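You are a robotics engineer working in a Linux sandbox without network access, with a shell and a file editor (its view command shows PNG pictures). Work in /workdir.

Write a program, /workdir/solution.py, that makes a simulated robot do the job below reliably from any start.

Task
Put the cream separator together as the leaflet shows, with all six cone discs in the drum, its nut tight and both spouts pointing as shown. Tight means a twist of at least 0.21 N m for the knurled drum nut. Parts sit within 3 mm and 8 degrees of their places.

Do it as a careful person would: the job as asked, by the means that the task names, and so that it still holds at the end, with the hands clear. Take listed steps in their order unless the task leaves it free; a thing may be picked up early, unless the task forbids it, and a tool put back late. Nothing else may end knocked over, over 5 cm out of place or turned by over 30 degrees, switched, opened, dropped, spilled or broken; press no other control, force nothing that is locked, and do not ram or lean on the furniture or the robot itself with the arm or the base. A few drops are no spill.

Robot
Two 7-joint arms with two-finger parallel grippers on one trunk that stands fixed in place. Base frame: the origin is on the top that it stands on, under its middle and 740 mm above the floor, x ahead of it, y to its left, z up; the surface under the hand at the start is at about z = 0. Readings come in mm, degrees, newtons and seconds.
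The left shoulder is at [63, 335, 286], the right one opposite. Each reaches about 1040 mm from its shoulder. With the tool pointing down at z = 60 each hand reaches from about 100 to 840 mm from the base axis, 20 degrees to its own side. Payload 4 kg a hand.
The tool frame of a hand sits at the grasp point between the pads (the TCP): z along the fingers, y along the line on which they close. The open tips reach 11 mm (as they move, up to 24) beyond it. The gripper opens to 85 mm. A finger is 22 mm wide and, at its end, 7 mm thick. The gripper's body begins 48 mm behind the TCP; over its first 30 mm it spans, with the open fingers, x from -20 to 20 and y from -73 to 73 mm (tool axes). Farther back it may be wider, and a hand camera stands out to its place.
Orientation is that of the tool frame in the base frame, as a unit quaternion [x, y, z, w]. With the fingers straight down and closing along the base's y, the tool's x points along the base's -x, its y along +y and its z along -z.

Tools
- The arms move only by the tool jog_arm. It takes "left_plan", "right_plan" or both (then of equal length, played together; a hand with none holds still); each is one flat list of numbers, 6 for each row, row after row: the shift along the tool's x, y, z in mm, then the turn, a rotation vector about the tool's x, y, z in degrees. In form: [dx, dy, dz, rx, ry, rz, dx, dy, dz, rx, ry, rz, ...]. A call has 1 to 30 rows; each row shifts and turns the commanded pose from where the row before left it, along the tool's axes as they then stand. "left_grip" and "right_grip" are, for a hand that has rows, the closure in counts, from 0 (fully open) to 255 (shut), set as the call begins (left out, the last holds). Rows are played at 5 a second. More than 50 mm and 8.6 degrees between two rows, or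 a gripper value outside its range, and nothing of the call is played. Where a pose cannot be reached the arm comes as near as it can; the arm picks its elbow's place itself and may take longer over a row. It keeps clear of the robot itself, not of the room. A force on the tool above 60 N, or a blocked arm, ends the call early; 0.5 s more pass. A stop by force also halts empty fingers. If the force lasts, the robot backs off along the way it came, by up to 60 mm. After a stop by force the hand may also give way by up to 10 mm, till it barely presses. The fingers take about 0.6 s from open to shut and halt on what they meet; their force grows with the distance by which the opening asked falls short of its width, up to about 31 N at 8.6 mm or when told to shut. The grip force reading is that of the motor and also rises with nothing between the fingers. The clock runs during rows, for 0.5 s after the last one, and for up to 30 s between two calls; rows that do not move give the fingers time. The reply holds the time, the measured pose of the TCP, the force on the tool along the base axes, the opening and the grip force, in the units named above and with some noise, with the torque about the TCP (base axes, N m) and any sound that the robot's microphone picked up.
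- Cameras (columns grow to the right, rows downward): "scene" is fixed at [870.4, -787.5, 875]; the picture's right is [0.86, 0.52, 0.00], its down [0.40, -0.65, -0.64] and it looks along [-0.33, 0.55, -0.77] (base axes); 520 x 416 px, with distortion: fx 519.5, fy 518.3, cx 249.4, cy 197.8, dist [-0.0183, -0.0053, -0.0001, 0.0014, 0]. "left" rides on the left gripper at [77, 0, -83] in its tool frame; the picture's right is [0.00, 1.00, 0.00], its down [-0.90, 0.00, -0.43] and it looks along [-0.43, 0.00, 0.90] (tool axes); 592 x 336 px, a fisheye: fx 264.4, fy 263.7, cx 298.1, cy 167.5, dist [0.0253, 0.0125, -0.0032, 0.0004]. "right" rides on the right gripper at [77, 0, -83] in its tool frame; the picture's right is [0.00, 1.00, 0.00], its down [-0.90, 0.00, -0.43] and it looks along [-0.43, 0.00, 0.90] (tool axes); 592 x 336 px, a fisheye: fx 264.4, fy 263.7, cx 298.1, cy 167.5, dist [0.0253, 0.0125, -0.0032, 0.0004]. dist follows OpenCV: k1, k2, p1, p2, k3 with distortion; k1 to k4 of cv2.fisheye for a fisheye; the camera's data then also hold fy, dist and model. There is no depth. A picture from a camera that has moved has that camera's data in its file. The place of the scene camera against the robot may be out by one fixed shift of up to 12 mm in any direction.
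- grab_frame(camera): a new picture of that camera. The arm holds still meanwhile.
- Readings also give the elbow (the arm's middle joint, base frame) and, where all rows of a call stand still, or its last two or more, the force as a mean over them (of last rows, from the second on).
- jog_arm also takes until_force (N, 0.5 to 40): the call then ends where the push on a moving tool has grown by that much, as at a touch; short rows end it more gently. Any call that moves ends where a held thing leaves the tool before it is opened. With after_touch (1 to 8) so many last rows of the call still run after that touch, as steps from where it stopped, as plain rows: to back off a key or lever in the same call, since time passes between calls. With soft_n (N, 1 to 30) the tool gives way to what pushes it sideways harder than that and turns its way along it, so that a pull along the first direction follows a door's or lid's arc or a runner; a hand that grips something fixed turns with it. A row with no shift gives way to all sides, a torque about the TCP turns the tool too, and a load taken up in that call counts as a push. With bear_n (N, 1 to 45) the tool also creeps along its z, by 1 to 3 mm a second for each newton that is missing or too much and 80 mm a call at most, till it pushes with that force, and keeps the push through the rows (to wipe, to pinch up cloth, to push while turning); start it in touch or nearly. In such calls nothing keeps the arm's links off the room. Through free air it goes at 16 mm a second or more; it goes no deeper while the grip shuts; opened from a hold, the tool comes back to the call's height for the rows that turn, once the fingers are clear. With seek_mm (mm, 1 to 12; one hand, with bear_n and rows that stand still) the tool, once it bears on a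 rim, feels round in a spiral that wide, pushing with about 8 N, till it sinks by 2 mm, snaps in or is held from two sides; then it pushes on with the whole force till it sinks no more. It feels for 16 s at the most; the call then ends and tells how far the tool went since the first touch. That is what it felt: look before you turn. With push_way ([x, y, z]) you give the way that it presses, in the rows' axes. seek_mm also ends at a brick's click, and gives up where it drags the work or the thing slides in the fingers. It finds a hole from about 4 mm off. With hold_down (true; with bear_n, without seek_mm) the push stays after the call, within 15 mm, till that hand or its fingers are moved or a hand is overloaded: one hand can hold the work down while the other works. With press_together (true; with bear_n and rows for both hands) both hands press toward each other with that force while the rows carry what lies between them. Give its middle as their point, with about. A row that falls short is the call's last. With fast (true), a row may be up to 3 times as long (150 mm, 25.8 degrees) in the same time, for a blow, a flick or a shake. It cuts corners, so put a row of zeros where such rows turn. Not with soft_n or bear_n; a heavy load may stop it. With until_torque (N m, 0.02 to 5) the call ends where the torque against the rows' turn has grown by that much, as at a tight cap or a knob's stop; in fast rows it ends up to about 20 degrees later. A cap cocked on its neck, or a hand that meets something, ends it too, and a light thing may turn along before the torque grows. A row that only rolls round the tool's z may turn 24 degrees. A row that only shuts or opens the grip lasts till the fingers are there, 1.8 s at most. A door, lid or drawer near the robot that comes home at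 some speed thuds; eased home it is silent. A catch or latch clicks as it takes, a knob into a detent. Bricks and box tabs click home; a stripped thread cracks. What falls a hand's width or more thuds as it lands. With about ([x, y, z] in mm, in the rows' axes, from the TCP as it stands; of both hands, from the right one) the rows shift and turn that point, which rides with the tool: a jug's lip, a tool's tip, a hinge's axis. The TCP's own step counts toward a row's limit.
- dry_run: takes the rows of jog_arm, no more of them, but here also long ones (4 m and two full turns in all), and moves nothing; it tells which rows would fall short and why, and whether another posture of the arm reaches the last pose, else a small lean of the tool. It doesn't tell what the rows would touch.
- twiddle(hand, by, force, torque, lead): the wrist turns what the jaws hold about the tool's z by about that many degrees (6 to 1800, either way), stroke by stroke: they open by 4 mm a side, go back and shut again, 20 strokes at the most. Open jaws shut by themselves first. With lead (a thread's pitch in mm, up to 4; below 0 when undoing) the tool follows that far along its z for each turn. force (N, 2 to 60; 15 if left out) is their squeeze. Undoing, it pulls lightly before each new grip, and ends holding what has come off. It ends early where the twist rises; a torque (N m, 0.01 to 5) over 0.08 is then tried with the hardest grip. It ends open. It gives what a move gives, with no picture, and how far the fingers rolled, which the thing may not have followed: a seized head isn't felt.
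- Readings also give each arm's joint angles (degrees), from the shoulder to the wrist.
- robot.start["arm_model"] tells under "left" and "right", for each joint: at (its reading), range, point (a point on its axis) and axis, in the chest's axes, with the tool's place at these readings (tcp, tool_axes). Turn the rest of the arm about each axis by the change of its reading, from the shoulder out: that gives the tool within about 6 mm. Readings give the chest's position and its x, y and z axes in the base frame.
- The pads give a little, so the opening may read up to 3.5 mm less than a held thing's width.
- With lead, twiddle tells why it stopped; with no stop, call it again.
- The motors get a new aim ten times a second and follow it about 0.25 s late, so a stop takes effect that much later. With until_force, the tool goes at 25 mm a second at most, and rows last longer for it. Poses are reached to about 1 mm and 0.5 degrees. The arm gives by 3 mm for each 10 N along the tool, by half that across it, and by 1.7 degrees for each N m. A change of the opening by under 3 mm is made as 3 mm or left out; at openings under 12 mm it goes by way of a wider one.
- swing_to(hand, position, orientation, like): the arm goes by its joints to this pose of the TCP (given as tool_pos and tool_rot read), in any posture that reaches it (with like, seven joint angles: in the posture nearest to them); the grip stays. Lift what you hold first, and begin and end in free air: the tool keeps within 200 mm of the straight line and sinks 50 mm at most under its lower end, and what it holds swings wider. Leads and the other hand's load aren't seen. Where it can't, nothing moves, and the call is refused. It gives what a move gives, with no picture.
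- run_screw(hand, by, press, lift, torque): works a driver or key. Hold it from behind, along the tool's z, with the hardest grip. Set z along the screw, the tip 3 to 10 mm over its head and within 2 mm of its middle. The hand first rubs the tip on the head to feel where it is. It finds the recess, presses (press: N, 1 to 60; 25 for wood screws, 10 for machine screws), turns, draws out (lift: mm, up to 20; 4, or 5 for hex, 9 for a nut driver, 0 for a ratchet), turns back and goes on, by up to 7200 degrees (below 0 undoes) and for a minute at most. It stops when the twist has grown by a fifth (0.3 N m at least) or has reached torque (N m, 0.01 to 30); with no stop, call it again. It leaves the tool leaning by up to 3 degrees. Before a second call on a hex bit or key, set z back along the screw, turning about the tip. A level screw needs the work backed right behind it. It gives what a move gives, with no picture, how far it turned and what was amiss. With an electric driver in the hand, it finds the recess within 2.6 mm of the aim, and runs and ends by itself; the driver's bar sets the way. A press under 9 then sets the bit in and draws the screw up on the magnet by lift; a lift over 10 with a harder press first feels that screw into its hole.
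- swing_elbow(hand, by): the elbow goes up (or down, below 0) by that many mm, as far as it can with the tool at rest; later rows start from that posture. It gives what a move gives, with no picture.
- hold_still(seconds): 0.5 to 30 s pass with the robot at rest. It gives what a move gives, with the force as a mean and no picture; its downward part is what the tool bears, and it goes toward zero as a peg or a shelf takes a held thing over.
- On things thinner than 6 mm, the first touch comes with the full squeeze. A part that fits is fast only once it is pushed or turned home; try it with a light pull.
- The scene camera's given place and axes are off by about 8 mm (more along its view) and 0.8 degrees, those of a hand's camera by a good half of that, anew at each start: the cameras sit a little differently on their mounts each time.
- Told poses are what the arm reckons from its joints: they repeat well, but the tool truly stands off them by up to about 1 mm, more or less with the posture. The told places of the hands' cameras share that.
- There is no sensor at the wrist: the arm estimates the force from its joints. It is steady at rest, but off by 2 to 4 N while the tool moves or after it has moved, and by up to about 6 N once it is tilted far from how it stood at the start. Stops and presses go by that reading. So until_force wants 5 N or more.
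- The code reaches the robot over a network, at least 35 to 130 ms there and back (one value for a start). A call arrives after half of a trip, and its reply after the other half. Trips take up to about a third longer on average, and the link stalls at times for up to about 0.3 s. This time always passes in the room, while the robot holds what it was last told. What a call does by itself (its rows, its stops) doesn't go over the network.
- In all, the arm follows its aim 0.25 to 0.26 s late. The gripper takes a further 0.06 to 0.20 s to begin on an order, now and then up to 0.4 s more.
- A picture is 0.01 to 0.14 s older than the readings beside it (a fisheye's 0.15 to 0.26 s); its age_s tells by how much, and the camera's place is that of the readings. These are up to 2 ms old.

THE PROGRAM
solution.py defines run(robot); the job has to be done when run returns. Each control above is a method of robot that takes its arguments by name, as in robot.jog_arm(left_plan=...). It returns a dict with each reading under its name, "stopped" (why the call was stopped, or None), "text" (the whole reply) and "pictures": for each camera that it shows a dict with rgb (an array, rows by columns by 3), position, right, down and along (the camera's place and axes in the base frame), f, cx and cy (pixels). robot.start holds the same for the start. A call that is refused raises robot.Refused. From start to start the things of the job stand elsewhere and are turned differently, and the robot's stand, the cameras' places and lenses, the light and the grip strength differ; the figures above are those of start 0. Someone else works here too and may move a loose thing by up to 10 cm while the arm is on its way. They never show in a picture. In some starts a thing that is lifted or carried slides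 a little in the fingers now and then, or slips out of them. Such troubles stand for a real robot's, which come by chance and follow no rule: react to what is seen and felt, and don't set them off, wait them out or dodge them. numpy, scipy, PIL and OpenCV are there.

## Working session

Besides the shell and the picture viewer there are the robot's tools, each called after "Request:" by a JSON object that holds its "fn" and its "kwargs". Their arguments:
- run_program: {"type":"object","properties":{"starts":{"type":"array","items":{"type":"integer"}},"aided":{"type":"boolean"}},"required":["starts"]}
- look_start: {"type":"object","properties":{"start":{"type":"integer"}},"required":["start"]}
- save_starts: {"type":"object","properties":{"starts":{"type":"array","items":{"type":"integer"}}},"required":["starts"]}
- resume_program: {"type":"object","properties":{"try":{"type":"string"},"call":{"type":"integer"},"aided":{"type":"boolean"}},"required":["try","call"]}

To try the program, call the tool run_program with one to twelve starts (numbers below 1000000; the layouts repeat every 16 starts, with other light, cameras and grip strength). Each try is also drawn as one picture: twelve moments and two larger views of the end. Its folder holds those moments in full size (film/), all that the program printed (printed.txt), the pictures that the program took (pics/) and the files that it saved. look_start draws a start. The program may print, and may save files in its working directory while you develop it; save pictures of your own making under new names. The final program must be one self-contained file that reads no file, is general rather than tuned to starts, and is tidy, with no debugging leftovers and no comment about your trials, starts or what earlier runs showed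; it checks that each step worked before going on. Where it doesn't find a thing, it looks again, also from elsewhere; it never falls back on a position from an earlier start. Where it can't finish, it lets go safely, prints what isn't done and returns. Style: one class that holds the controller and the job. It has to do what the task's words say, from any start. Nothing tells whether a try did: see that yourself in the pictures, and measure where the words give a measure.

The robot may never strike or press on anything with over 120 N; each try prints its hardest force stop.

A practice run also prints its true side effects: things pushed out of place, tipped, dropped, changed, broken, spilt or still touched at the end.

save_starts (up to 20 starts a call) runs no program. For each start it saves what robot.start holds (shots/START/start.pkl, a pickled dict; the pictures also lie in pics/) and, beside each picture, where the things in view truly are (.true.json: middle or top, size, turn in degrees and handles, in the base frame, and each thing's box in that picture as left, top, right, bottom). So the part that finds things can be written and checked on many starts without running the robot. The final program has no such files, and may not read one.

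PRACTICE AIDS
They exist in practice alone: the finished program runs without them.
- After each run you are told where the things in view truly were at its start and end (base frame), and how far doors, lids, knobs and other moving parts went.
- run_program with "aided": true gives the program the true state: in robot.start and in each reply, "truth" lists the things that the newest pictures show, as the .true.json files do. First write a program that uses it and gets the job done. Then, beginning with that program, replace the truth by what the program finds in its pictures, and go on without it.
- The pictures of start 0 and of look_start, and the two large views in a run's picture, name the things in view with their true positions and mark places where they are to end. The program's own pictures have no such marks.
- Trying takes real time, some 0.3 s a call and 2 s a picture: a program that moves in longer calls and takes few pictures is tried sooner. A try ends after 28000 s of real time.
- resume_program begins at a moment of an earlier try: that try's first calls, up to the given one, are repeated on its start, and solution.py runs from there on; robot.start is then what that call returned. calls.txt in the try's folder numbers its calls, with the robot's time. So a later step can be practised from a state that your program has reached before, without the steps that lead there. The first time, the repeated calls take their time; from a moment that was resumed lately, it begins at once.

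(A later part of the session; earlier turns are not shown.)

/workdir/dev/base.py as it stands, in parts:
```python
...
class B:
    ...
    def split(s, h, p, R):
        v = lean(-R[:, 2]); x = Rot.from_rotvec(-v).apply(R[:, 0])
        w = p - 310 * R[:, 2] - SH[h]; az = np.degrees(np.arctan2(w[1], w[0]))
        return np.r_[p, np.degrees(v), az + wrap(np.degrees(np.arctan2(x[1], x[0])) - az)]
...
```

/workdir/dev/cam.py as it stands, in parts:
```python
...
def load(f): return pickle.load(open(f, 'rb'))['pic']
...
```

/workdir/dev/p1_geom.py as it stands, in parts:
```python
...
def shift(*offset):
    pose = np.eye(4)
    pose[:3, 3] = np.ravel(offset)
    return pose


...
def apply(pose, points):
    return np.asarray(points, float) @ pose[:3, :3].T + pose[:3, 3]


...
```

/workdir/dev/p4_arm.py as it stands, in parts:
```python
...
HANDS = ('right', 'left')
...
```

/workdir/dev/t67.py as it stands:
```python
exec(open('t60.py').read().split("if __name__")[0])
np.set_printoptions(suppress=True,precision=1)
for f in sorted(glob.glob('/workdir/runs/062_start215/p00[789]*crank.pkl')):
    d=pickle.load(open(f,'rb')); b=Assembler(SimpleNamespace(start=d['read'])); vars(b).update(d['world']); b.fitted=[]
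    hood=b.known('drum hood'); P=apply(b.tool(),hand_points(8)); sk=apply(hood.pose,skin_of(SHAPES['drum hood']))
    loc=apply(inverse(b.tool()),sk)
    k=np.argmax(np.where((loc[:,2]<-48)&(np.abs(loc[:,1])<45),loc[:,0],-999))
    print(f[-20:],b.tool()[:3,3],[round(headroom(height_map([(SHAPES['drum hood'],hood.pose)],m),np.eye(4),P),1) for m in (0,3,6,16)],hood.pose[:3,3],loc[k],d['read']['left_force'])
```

View /workdir/runs/062_start215/film.png

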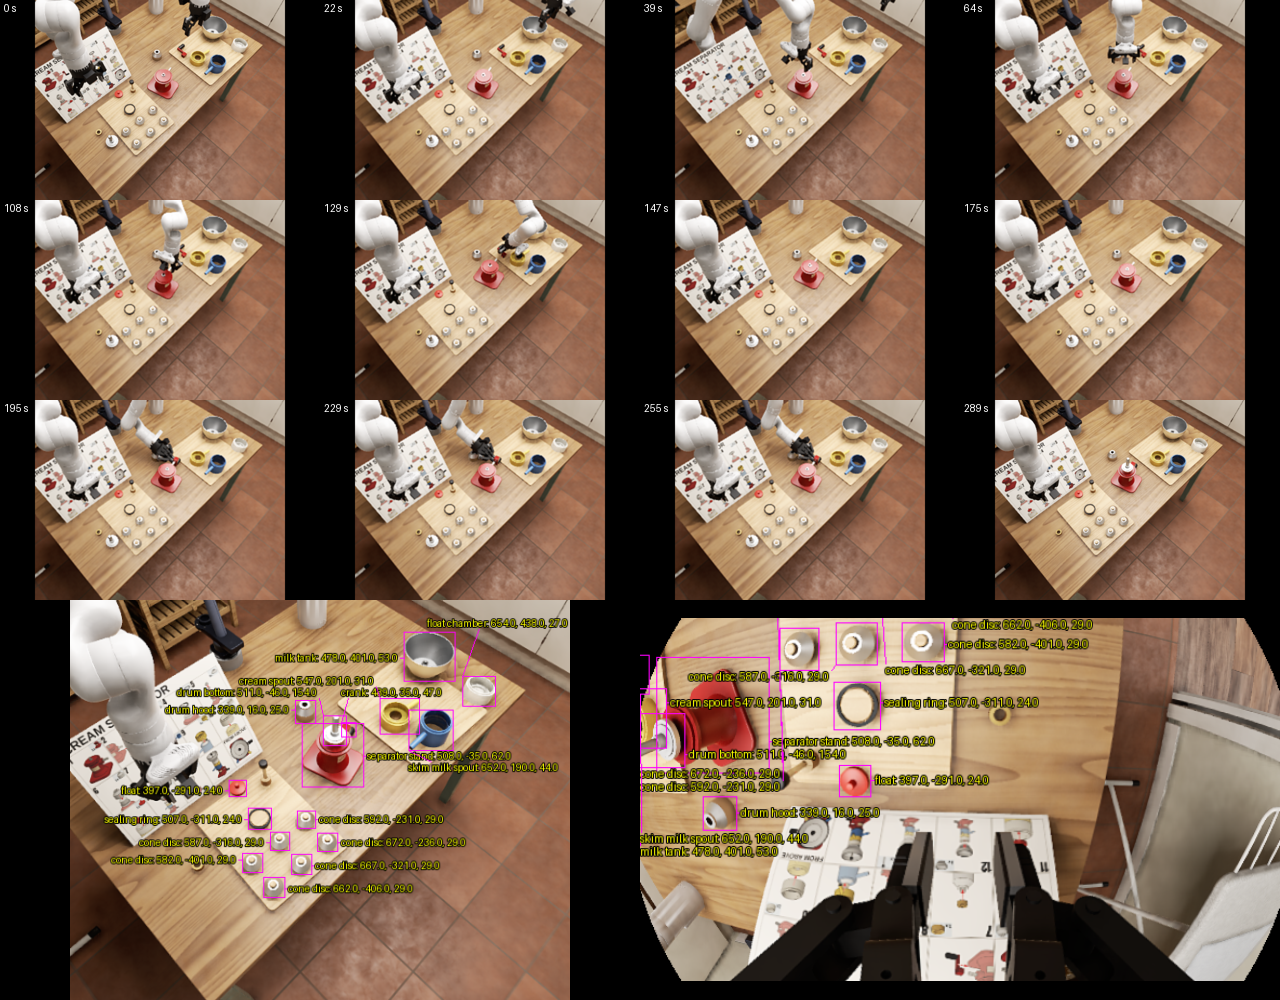

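```bash
cd /workdir/dev; export OMP_NUM_THREADS=1 OPENBLAS_NUM_THREADS=1; cat >> t67.py <<'E'
    print('    ',[(z,round(float(loc[(loc[:,2]<z+5)&(loc[:,2]>z-5),0].max()),0)) for z in range(-60,-140,-10) if ((loc[:,2]<z+5)&(loc[:,2]>z-5)).any()], 'top y', loc[np.argmax(sk[:,2]),1].round())
E
python3 t67.py | cut -c1-220; python3 - <<'E'
import cv2
im=cv2.imread('/workdir/runs/062_start215/film/08_195s.png'); print(im.shape)
h,w=im.shape[:2]; c=im[int(h*.05):int(h*.55),int(w*.3):int(w*.75)]
a=cv2.imread('/workdir/runs/062_start215/film/05_129s.png')[0:int(h*.5),int(w*.45):int(w*.9)]
c=cv2.resize(c,None,fx=3.5,fy=3.5,interpolation=cv2.INTER_CUBIC); a=cv2.resize(a,(c.shape[1],c.shape[0]),interpolation=cv2.INTER_CUBIC)
cv2.imwrite('/workdir/v/a.png',cv2.hconcat([c,a]))
E
```

```text
15/p0070_l_crank.pkl [460.2  59.8  56.5] [np.float64(14.2), np.float64(14.1), np.float64(9.0), np.float64(9.0)] [355.3  36.8   0.1] [-49.8  -4.  -77.3] [-1.3, -1.6, 1.6]
     [(-60, -59.0), (-70, -54.0), (-80, -50.0), (-90, -54.0), (-100, -59.0), (-110, -81.0)] top y 6.0
15/p0073_l_crank.pkl [461.5  52.9  56.3] [np.float64(14.1), np.float64(8.9), np.float64(8.9), np.float64(8.8)] [355.3  36.8   0.1] [-49.5 -11.  -76.9] [-0.4, -3.8, 13.6]
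     [(-60, -58.0), (-70, -54.0), (-80, -50.0), (-90, -54.0), (-100, -59.0), (-110, -81.0)] top y -1.0
15/p0079_l_crank.pkl [459.6  62.4  56.9] [np.float64(14.0), np.float64(8.8), np.float64(8.8), np.float64(8.8)] [355.3  36.8   0.1] [-49.7  -1.4 -77.5] [-0.2, -1.9, 8.6]
     [(-60, -58.0), (-70, -54.0), (-80, -50.0), (-90, -54.0), (-100, -59.0), (-110, -64.0)] top y 8.0
15/p0085_l_crank.pkl [460.8  61.5  56.4] [np.float64(14.2), np.float64(14.1), np.float64(9.1), np.float64(8.9)] [355.3  36.8   0.1] [-50.4  -2.5 -78.2] [-0.5, -2.1, 14.3]
     [(-60, -59.0), (-70, -54.0), (-80, -50.0), (-90, -54.0), (-100, -60.0), (-110, -65.0)] top y 7.0
15/p0091_l_crank.pkl [458.2  60.3  57.2] [np.float64(13.9), np.float64(8.8), np.float64(8.8), np.float64(8.7)] [355.3  36.8   0.1] [-48.8  -3.  -75.9] [-0.8, -3.3, 11.0]
     [(-60, -56.0), (-70, -51.0), (-80, -49.0), (-90, -54.0), (-100, -59.0), (-110, -83.0)] top y 7.0
15/p0097_l_crank.pkl [461.9  61.8  57.6] [np.float64(14.0), np.float64(14.0), np.float64(14.0), np.float64(8.9)] [355.3  36.8   0.1] [-50.8  -2.4 -79.4] [-0.1, -2.6, 10.4]
     [(-60, -60.0), (-70, -56.0), (-80, -51.0), (-90, -54.0), (-100, -59.0), (-110, -64.0)] top y 7.0
(400, 640, 3)
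```

View /workdir/v/a.png

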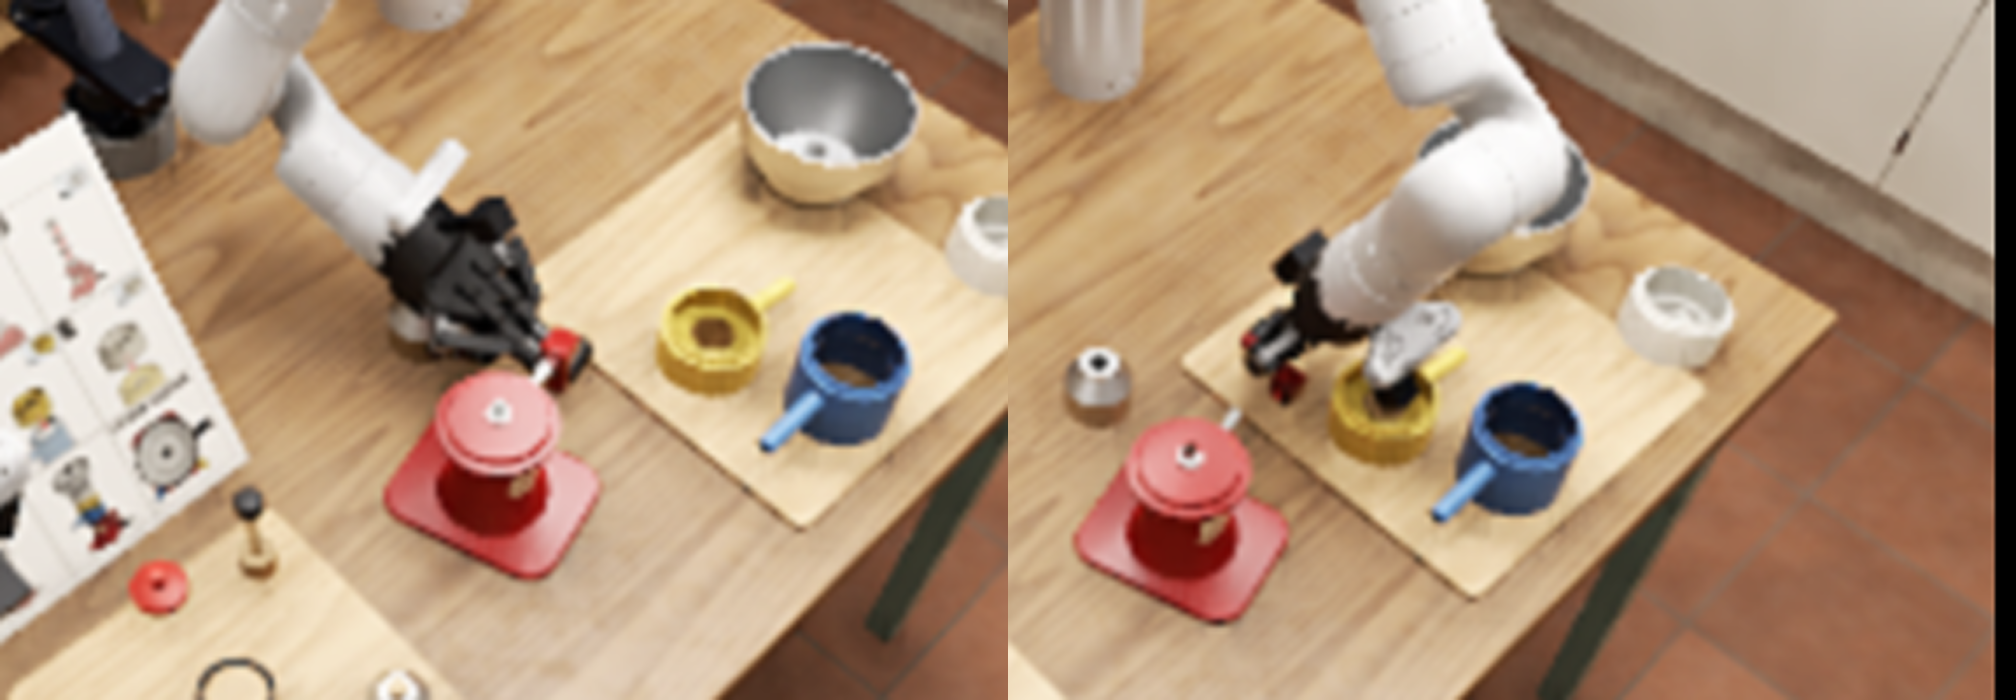

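```bash
cd /workdir/dev; export OMP_NUM_THREADS=1 OPENBLAS_NUM_THREADS=1; cat > t68.py <<'E'
exec(open('t60.py').read().split("if __name__")[0])
ims=[]
for s in (0,2,3,4,5,6,8,9):
    d=pickle.load(open(f'/workdir/shots/{s}/start.pkl','rb')); p=d['pictures']['scene']
    for h in HANDS:
        T=shift(d[h+'_tool_pos']); T[:3,:3]=Rotation.from_quat(d[h+'_tool_rot']).as_matrix()
        def pr(P):
            q=apply(T,np.atleast_2d(P))-p['position']; z=q@p['along']
            return np.c_[q@p['right']/z*p['f']+p['cx'],q@p['down']/z*p['f']+p['cy']]
        c=pr([0,0,-70])[0]
        if not(40<c[0]<480 and 30<c[1]<380): continue
        S=5; M=np.array([[S,0,230-S*c[0]],[0,S,250-S*c[1]]])
        im=cv2.warpAffine(np.ascontiguousarray(p['rgb'][...,::-1]),M,(460,500),flags=cv2.INTER_CUBIC)
        im=(255*(im/255.)**0.6).astype(np.uint8)
        for x in (-40,-50,-60):
            for z in (-60,-80,-100,-120):
                u=M@np.r_[pr([x,0,z])[0],1]; cv2.circle(im,tuple(u.round().astype(int)),2,(0,255,0) if x==-40 else (0,0,255),-1)
        for y in (-42.5,42.5):
            u=M@np.r_[pr([0,y,11])[0],1]; cv2.circle(im,tuple(u.round().astype(int)),3,(255,255,0),-1)
        ims.append(im)
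print(len(ims)); ims=(ims+[ims[0]]*8)[:8]
cv2.imwrite('/workdir/v/a.png',cv2.vconcat([cv2.hconcat(ims[:4]),cv2.hconcat(ims[4:])]))
E
python3 t68.py; grep -l "offered" ../runs/053*/log.txt | head -3;  grep -h "  offered [0-9]" ../runs/053*/log.txt | cut -c1-140 | head
```

```text
10
../runs/053_start139/log.txt
../runs/053_start140/log.txt
../runs/053_start141/log.txt
  offered 0.51 d [ 0.1 -0.5 -0.2] [0.3 0.3 1.2] p0111_l_cream_spout ['T[425.0, 0.0, 390.0] y-4.0 t91 z[307.0, 474.0]'] [432.2  -4.5 412.4]
  offered 0.52 d [ 0.5  1.1 -0.3] [ 1.6 -0.4  0. ] p0232_r_tap [] [420.8  -5.6 426.5]
  offered 0.54 d [-0.5 -0.7 -0. ] [ 0.1 -0.4  0.1] p0074_l_skim_milk_spout ['T[403.0, 1.0, 508.0] y-180.0 t90 z[433.0, 584.0]'] [416.4  -4.4
  offered 0.54 d [ 0.2 -0.4 -0.3] [-0.1  0.2  0.2] p0157_r_cream_spout ['T[434.0, -2.0, 390.0] y174.0 t90 z[316.0, 463.0]'] [420.    2.3 408
  offered 0.40 d [-0.1  0.1 -0.3] [ 0.2 -0.   0.2] p0420_r_tap [] [429.   -7.  434.6]
  offered 0.52 d [ 0.2  0.7 -0.6] [0.6 0.2 0.4] p0120_r_cream_spout ['T[445.0, -7.0, 451.0] y40.0 t54 z[383.0, 520.0]'] [425.9  -6.3 438.8]
  offered 0.49 d [0.1 0.1 0.7] [0.4 0.2 0.1] p0203_r_drum_bottom ['T[425.0, 0.0, 443.0] y-96.0 t64 z[392.0, 494.0]'] [428.7  -6.8 439.8]
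  offered 0.51 d [ 0.3 -0.6 -0.3] [ 0.1 -0.1  1.4] p0365_r_drum_hood ['T[419.0, 8.0, 449.0] y18.0 t85 z[407.0, 492.0]'] [418.1  12.7 450. ]
  offered 0.54 d [ 0.6 -1.4  0.2] [-0.1 -0.8 -0.1] p0117_r_cream_spout ['T[429.0, -9.0, 414.0] y-155.0 t79 z[337.0, 491.0]'] [437.8  -6.9 43
  offered 0.52 d [-0.8 -2.2 -0.6] [-1.3 -0.1 -1. ] p0204_r_milk_tank ['T[430.0, 4.0, 393.0] y177.0 t95 z[288.0, 499.0]'] [429.4  -8.2 393.8]
```

View /workdir/v/a.png

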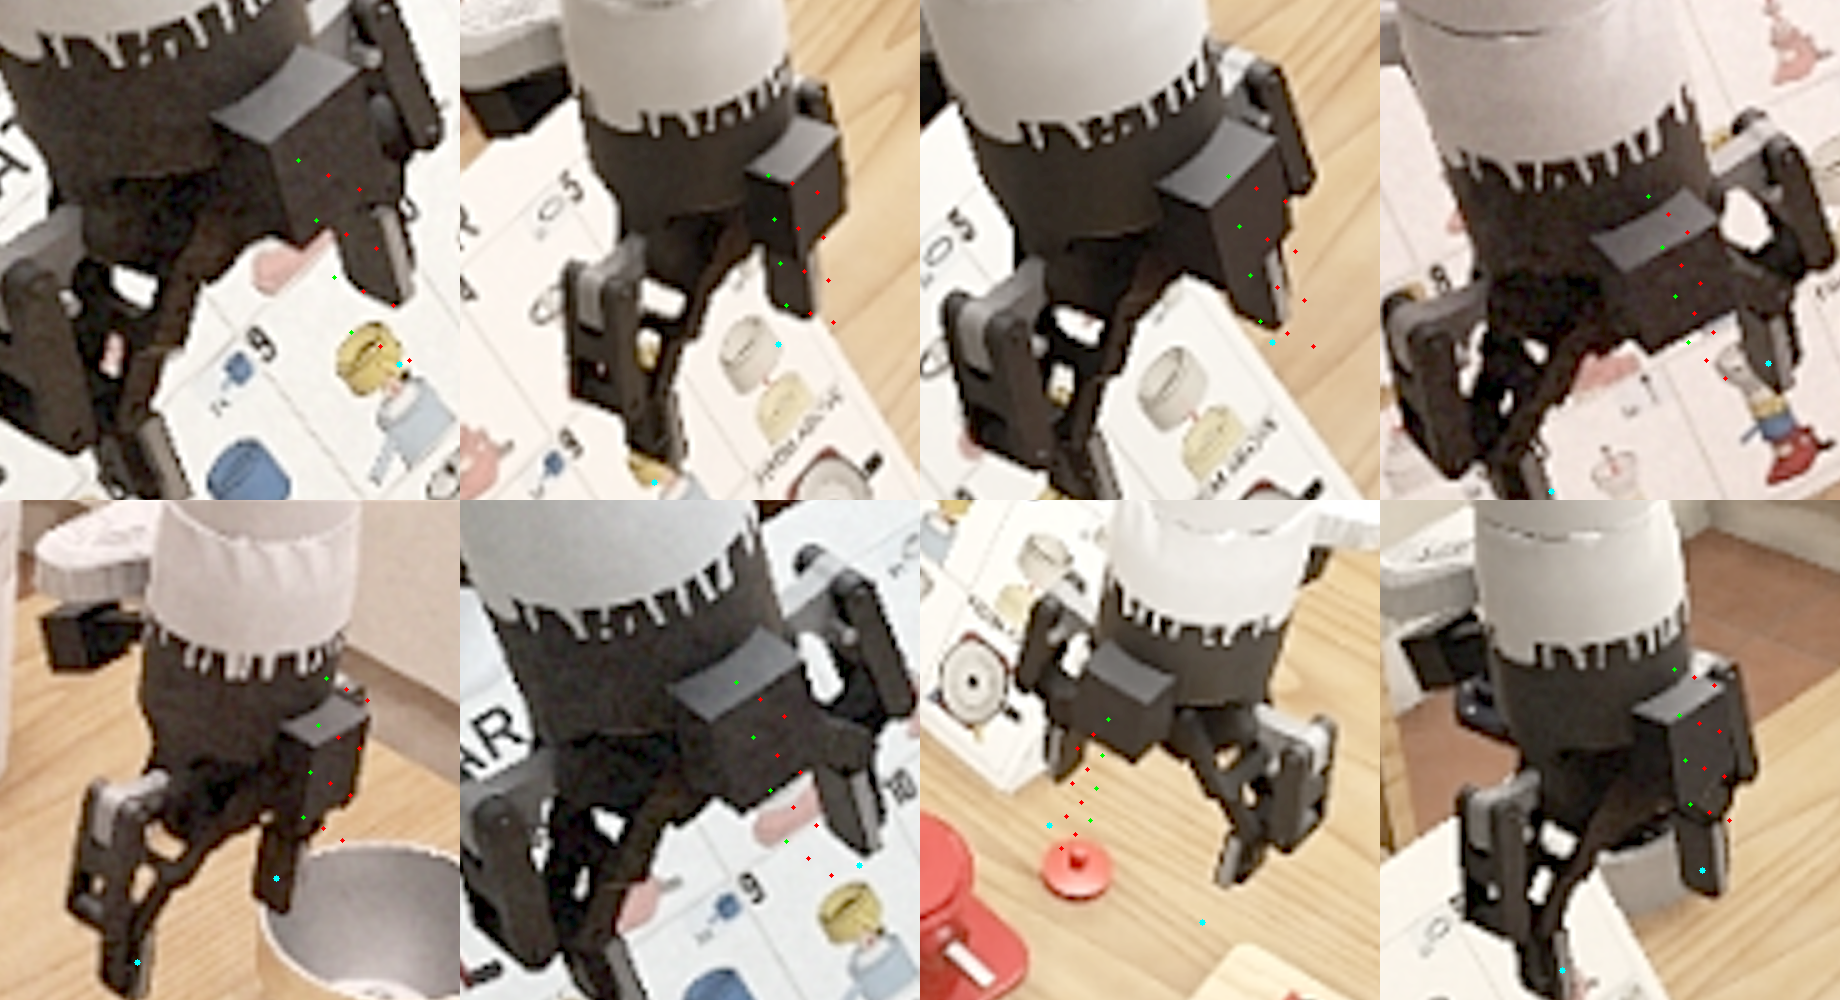

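```bash
cd /workdir; ls; ls dev | head -150; wc -l dev/p*.py; cat dev/build.sh
```

```text
dev
pics
runs
shots
solution.py
start0
tab.py
v
base.py
build.sh
cam.py
drops.py
e1.py
e10.py
e11.py
e12.py
e13.py
e14.py
e15.py
e16.py
e17.py
e18.py
e19.py
e2.py
e20.py
e21.py
e22.py
e23.py
e24.py
e25.py
e3.py
e4.py
e5.py
e6.py
e7.py
e8.py
e9.py
ed.py
fitgeo.py
g_crank.py
g_drum.py
g_left.py
g_plinth.py
g_rest.py
g_stand.py
hunts.pkl
hunts.py
hunts2.pkl
lab.py
lg.sh
lh.sh
mock.py
mock2.py
mont.py
mount4_l.npy
mount4_r.npy
mounts.pkl
offcal.py
old
ov.py
p1_geom.py
p2_shapes.py
p3_vision.py
p3b_search.py
p3c_fallen.py
p4_arm.py
p5_job.py
pc.py
prof.py
pt.py
pv.py
r_all.py
r_res.py
r_res2.py
res.sh
same.py
same.sh
sv.py
t1.py
t10.py
t11.py
t12.py
t13.py
t14.py
t15.py
t16.py
t17.py
t2.py
t20.py
t21.py
t22.py
t23.py
t24.py
t25.py
t26.py
t27.py
t28.py
t29.py
t3.py
t30.py
t31.py
t32.py
t33.py
t34.py
t35.py
t36.py
t37.py
t38.py
t39.py
t4.py
t40.py
t41.py
t5.py
t50.py
t51.py
t52.py
t53.py
t54.py
t55.py
t56.py
t6.py
t60.py
t61.py
t62.py
t63.py
t64.py
t65.py
t66.py
t67.py
t68.py
t7.py
t8.py
t9.py
tb.py
tidy1.py
tidy2.py
world0.pkl
world1.pkl
world11.pkl
world12.pkl
world15.pkl
world2.pkl
world3.pkl
world4.pkl
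world5.pkl
world6.pkl
world7.pkl
world9.pkl
wv.py
x_base.py
x_debug.py
   237 dev/p1_geom.py
    79 dev/p2_shapes.py
   178 dev/p3_vision.py
   301 dev/p3b_search.py
   106 dev/p3c_fallen.py
   162 dev/p4_arm.py
  1398 dev/p5_job.py
     8 dev/pc.py
    35 dev/prof.py
    15 dev/pt.py
    33 dev/pv.py
  2552 total
#!/bin/bash
cd /workdir/dev; cat p1_geom.py p2_shapes.py p3_vision.py p3b_search.py p3c_fallen.py p4_arm.py p5_job.py "$@" > ../solution.py; python3 -c "import ast;ast.parse(open('../solution.py').read())"
```

```bash
cd /workdir/dev; cat p4_arm.py
```

```text
# ---------------------------------------------------------------------------------- the arms

HANDS = ('right', 'left')
OTHER = {'right': 'left', 'left': 'right'}
SIDE = {'right': -1, 'left': 1}
SHOULDER = {hand: np.array([62, 335 * SIDE[hand], 286.0]) for hand in HANDS}
UPPER_ARM, FOREARM, HAND = 421, 314, 310
WIDEST, MM_PER_COUNT = 85.3, 0.3345
PARKED = {hand: shift(470, SIDE[hand] * 450, 300) @ pointing_down(0) for hand in HANDS}
PARKED_JOINTS = {hand: [-16 * SIDE[hand], 22, 0, 80, 0, 78, -16 * SIDE[hand]] for hand in HANDS}
FELL_SHORT = ('out of reach', 'would meet', 'was blocked', 'leant on')


def elbow_for(hand, tool):
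    """The highest place of the elbow for a tool pose, and the wrist's place."""
    wrist = tool[:3, 3] - HAND * tool[:3, 2]
    span = wrist - SHOULDER[hand]
    length = norm(span)
    along = min((length ** 2 + UPPER_ARM ** 2 - FOREARM ** 2) / (2 * length), UPPER_ARM)
    upward = unit(Z - span * span[2] / length ** 2)
    return (SHOULDER[hand] + along * span / length + np.sqrt(UPPER_ARM ** 2 - along ** 2) * upward,
            wrist)


def slack(hand, tool):
    """How far the arm stays within its limits at a tool pose, roughly in degrees."""
    elbow, wrist = elbow_for(hand, tool)
    length = norm(wrist - SHOULDER[hand])
    forearm = (wrist - elbow) @ tool[:3, :3]
    bend = angle_between(forearm, Z)
    twisted = abs(bearing(forearm)) if tool[2, 2] < -0.75 else 0
    from_trunk = max(wrist[0], abs(wrist[1]) - 100) - 170
    from_other_arm = min(SIDE[hand] * wrist[1], SIDE[hand] * tool[1, 3]) + 250
    return min(min(724 - length, length - 260, from_trunk, from_other_arm) / 2,
               113 - bend, bend - 12, 160 - twisted)


def twist(hand, tool):
    """How far the wrist is twisted. Under a steep lean, much twist lowers the elbow."""
    elbow, wrist = elbow_for(hand, tool)
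    return abs(bearing((wrist - elbow) @ tool[:3, :3]))


def lean_of(tool):
    return angle_between(tool[:3, 2], -Z)


def outward(hand, place):
    """The bearing of a place from the shoulder: the yaw at which the wrist is least twisted."""
    return bearing(place - SHOULDER[hand])


def within_reach(hand, tool, limit):
    """The tool's pose, drawn into the arm's range by up to limit if it lies beyond."""
    for _ in range(limit // 3):
        if slack(hand, tool) > 0:
            break
        toward = SHOULDER[hand] + 480 * heading(outward(hand, tool[:3, 3])) - tool[:3, 3]
        tool = shift(3 * unit(toward * (1, 1, 0))) @ tool
    return tool


def straight_way(hand, start, goal, step):
    """Poses from start to goal, one for each row; the wrist turns the way round that it can."""
    def coordinates(tool):
        lean = swing(-Z, tool[:3, 2])
        middle = outward(hand, elbow_for(hand, tool)[1])
        yaw = bearing((turn(-lean) @ tool)[:3, 0])
        return np.r_[tool[:3, 3], lean, middle + wrap(yaw - middle)]

    first = coordinates(start)
    change = coordinates(goal) - first
    turning = norm(change[3:6]) + abs(change[6])
    count = max(1, int(np.ceil(max(norm(change[:3]) / step, turning / 8.2))))
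    return [shift(c[:3]) @ turn(c[3:6]) @ pointing_down(c[6])
            for c in first + np.outer(np.arange(1, count + 1) / count, change)]


def way_over(hand, start, goal, heights, points):
    """Poses that lead the tool, and the points that ride with it, over a height map to the goal."""
    way = [start, *straight_way(hand, start, goal, 44)]
    needed = np.array([pose[2, 3] + 22 - headroom(heights, pose, points) for pose in way])
    needed = np.maximum(needed, np.maximum(np.r_[needed[1:], 0], np.r_[0, needed[:-1]]))
    needed = np.maximum(needed, [pose[2, 3] for pose in way])
    levels = np.minimum(np.maximum.accumulate(needed), np.maximum.accumulate(needed[::-1])[::-1])
    way = [within_reach(hand, raised(pose, level - pose[2, 3]), 12)
           for pose, level in zip(way, levels)]
    if np.abs(way[-1] - goal).max() > 0.01:
        way.append(goal)
    return way[1:] if levels[0] < start[2, 3] + 1 else way


def is_passable(hand, way):
    return all(slack(hand, pose) > -2 for pose in way)


def can_get_to(hand, tool, heights):
    """Whether an open hand can come to a pose from its parking place, and so go back too."""
    return is_passable(hand, way_over(hand, PARKED[hand], tool, heights, hand_points(85)))


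def rows_along(poses):
    return [np.r_[change[:3, 3], rotation_vector(change)]
            for change in (inverse(a) @ b for a, b in zip(poses, poses[1:]))]


def rolls(angle):
    """Rows that turn the tool about its own axis."""
    count = int(abs(angle) // 20) + 1
    return [np.r_[0, 0, 0, 0, 0, angle / count]] * count


def arm_room(heights, hand, tool):
    """How far the underside of the upper arm and the forearm stays above a height map."""
    elbow, wrist = elbow_for(hand, tool)
    upper, lower = np.linspace(SHOULDER[hand], elbow, 24)[4:], np.linspace(elbow, wrist, 12)
    return headroom(heights, shift(-58 * Z), np.vstack([upper, lower]))


def opened(grip, play=12):
    """An opening of the fingers that leaves a gripped part so much play."""
    return min(grip.width + play, WIDEST)


def hand_boxes(opening):
    """Boxes round one half of the hand, camera and wrist: two corners and a spacing of points."""
    tip, half = tip_reach(opening), opening / 2
    return [((-11, half, tip - 12), (11, half + 7, tip), 5),
            ((-14, half, tip - 30), (14, half + 15, tip - 12), 9),
            ((-20, half, -48), (20, half + 28, tip - 30), 13),
            ((-20, 0, -78), (20, 50 + 0.27 * opening, -48), 14),
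            ((40, 0, -100), (92, 15, -66), 15),
            ((-40, 0, -100), (40, 40, -78), 16), ((-44, 0, -310), (44, 44, -140), 30)]


@functools.lru_cache(32)
def hand_points(opening):
    """Points all over the hand, in the tool's frame."""
    boxes = ([np.linspace(a, b, int((b - a) / step) + 2) for a, b in zip(low, high)]
             for low, high, step in hand_boxes(opening))
    points = np.vstack([np.stack(np.meshgrid(*axes), -1).reshape(-1, 3) for axes in boxes])
    return np.vstack([points, points * (1, -1, 1)])


def fouls(opening, points, margin=0):
    """Whether the hand, coming in along its fingers, meets one of these points in its frame."""
    points = np.c_[points[:, 0], np.abs(points[:, 1]), points[:, 2]]
    return any(((points[:, :2] + margin > low[:2]).all(1) & (points - margin < high).all(1)).any()
               for low, high, _ in hand_boxes(opening))


def hands_clash(between, held_width, openings):
    """Whether a hand that comes in and shuts meets the other one, which then opens and leaves.

    between: the pose of the hand that comes, in the other one's frame.
    """
    holding = apply(inverse(between), hand_points(held_width))
    come = apply(between, hand_points(min(openings)))
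    return (any(fouls(opening, holding, 3) for opening in openings)
            or any(fouls(held_width + play, come, 3) for play in (0, 12)))
```

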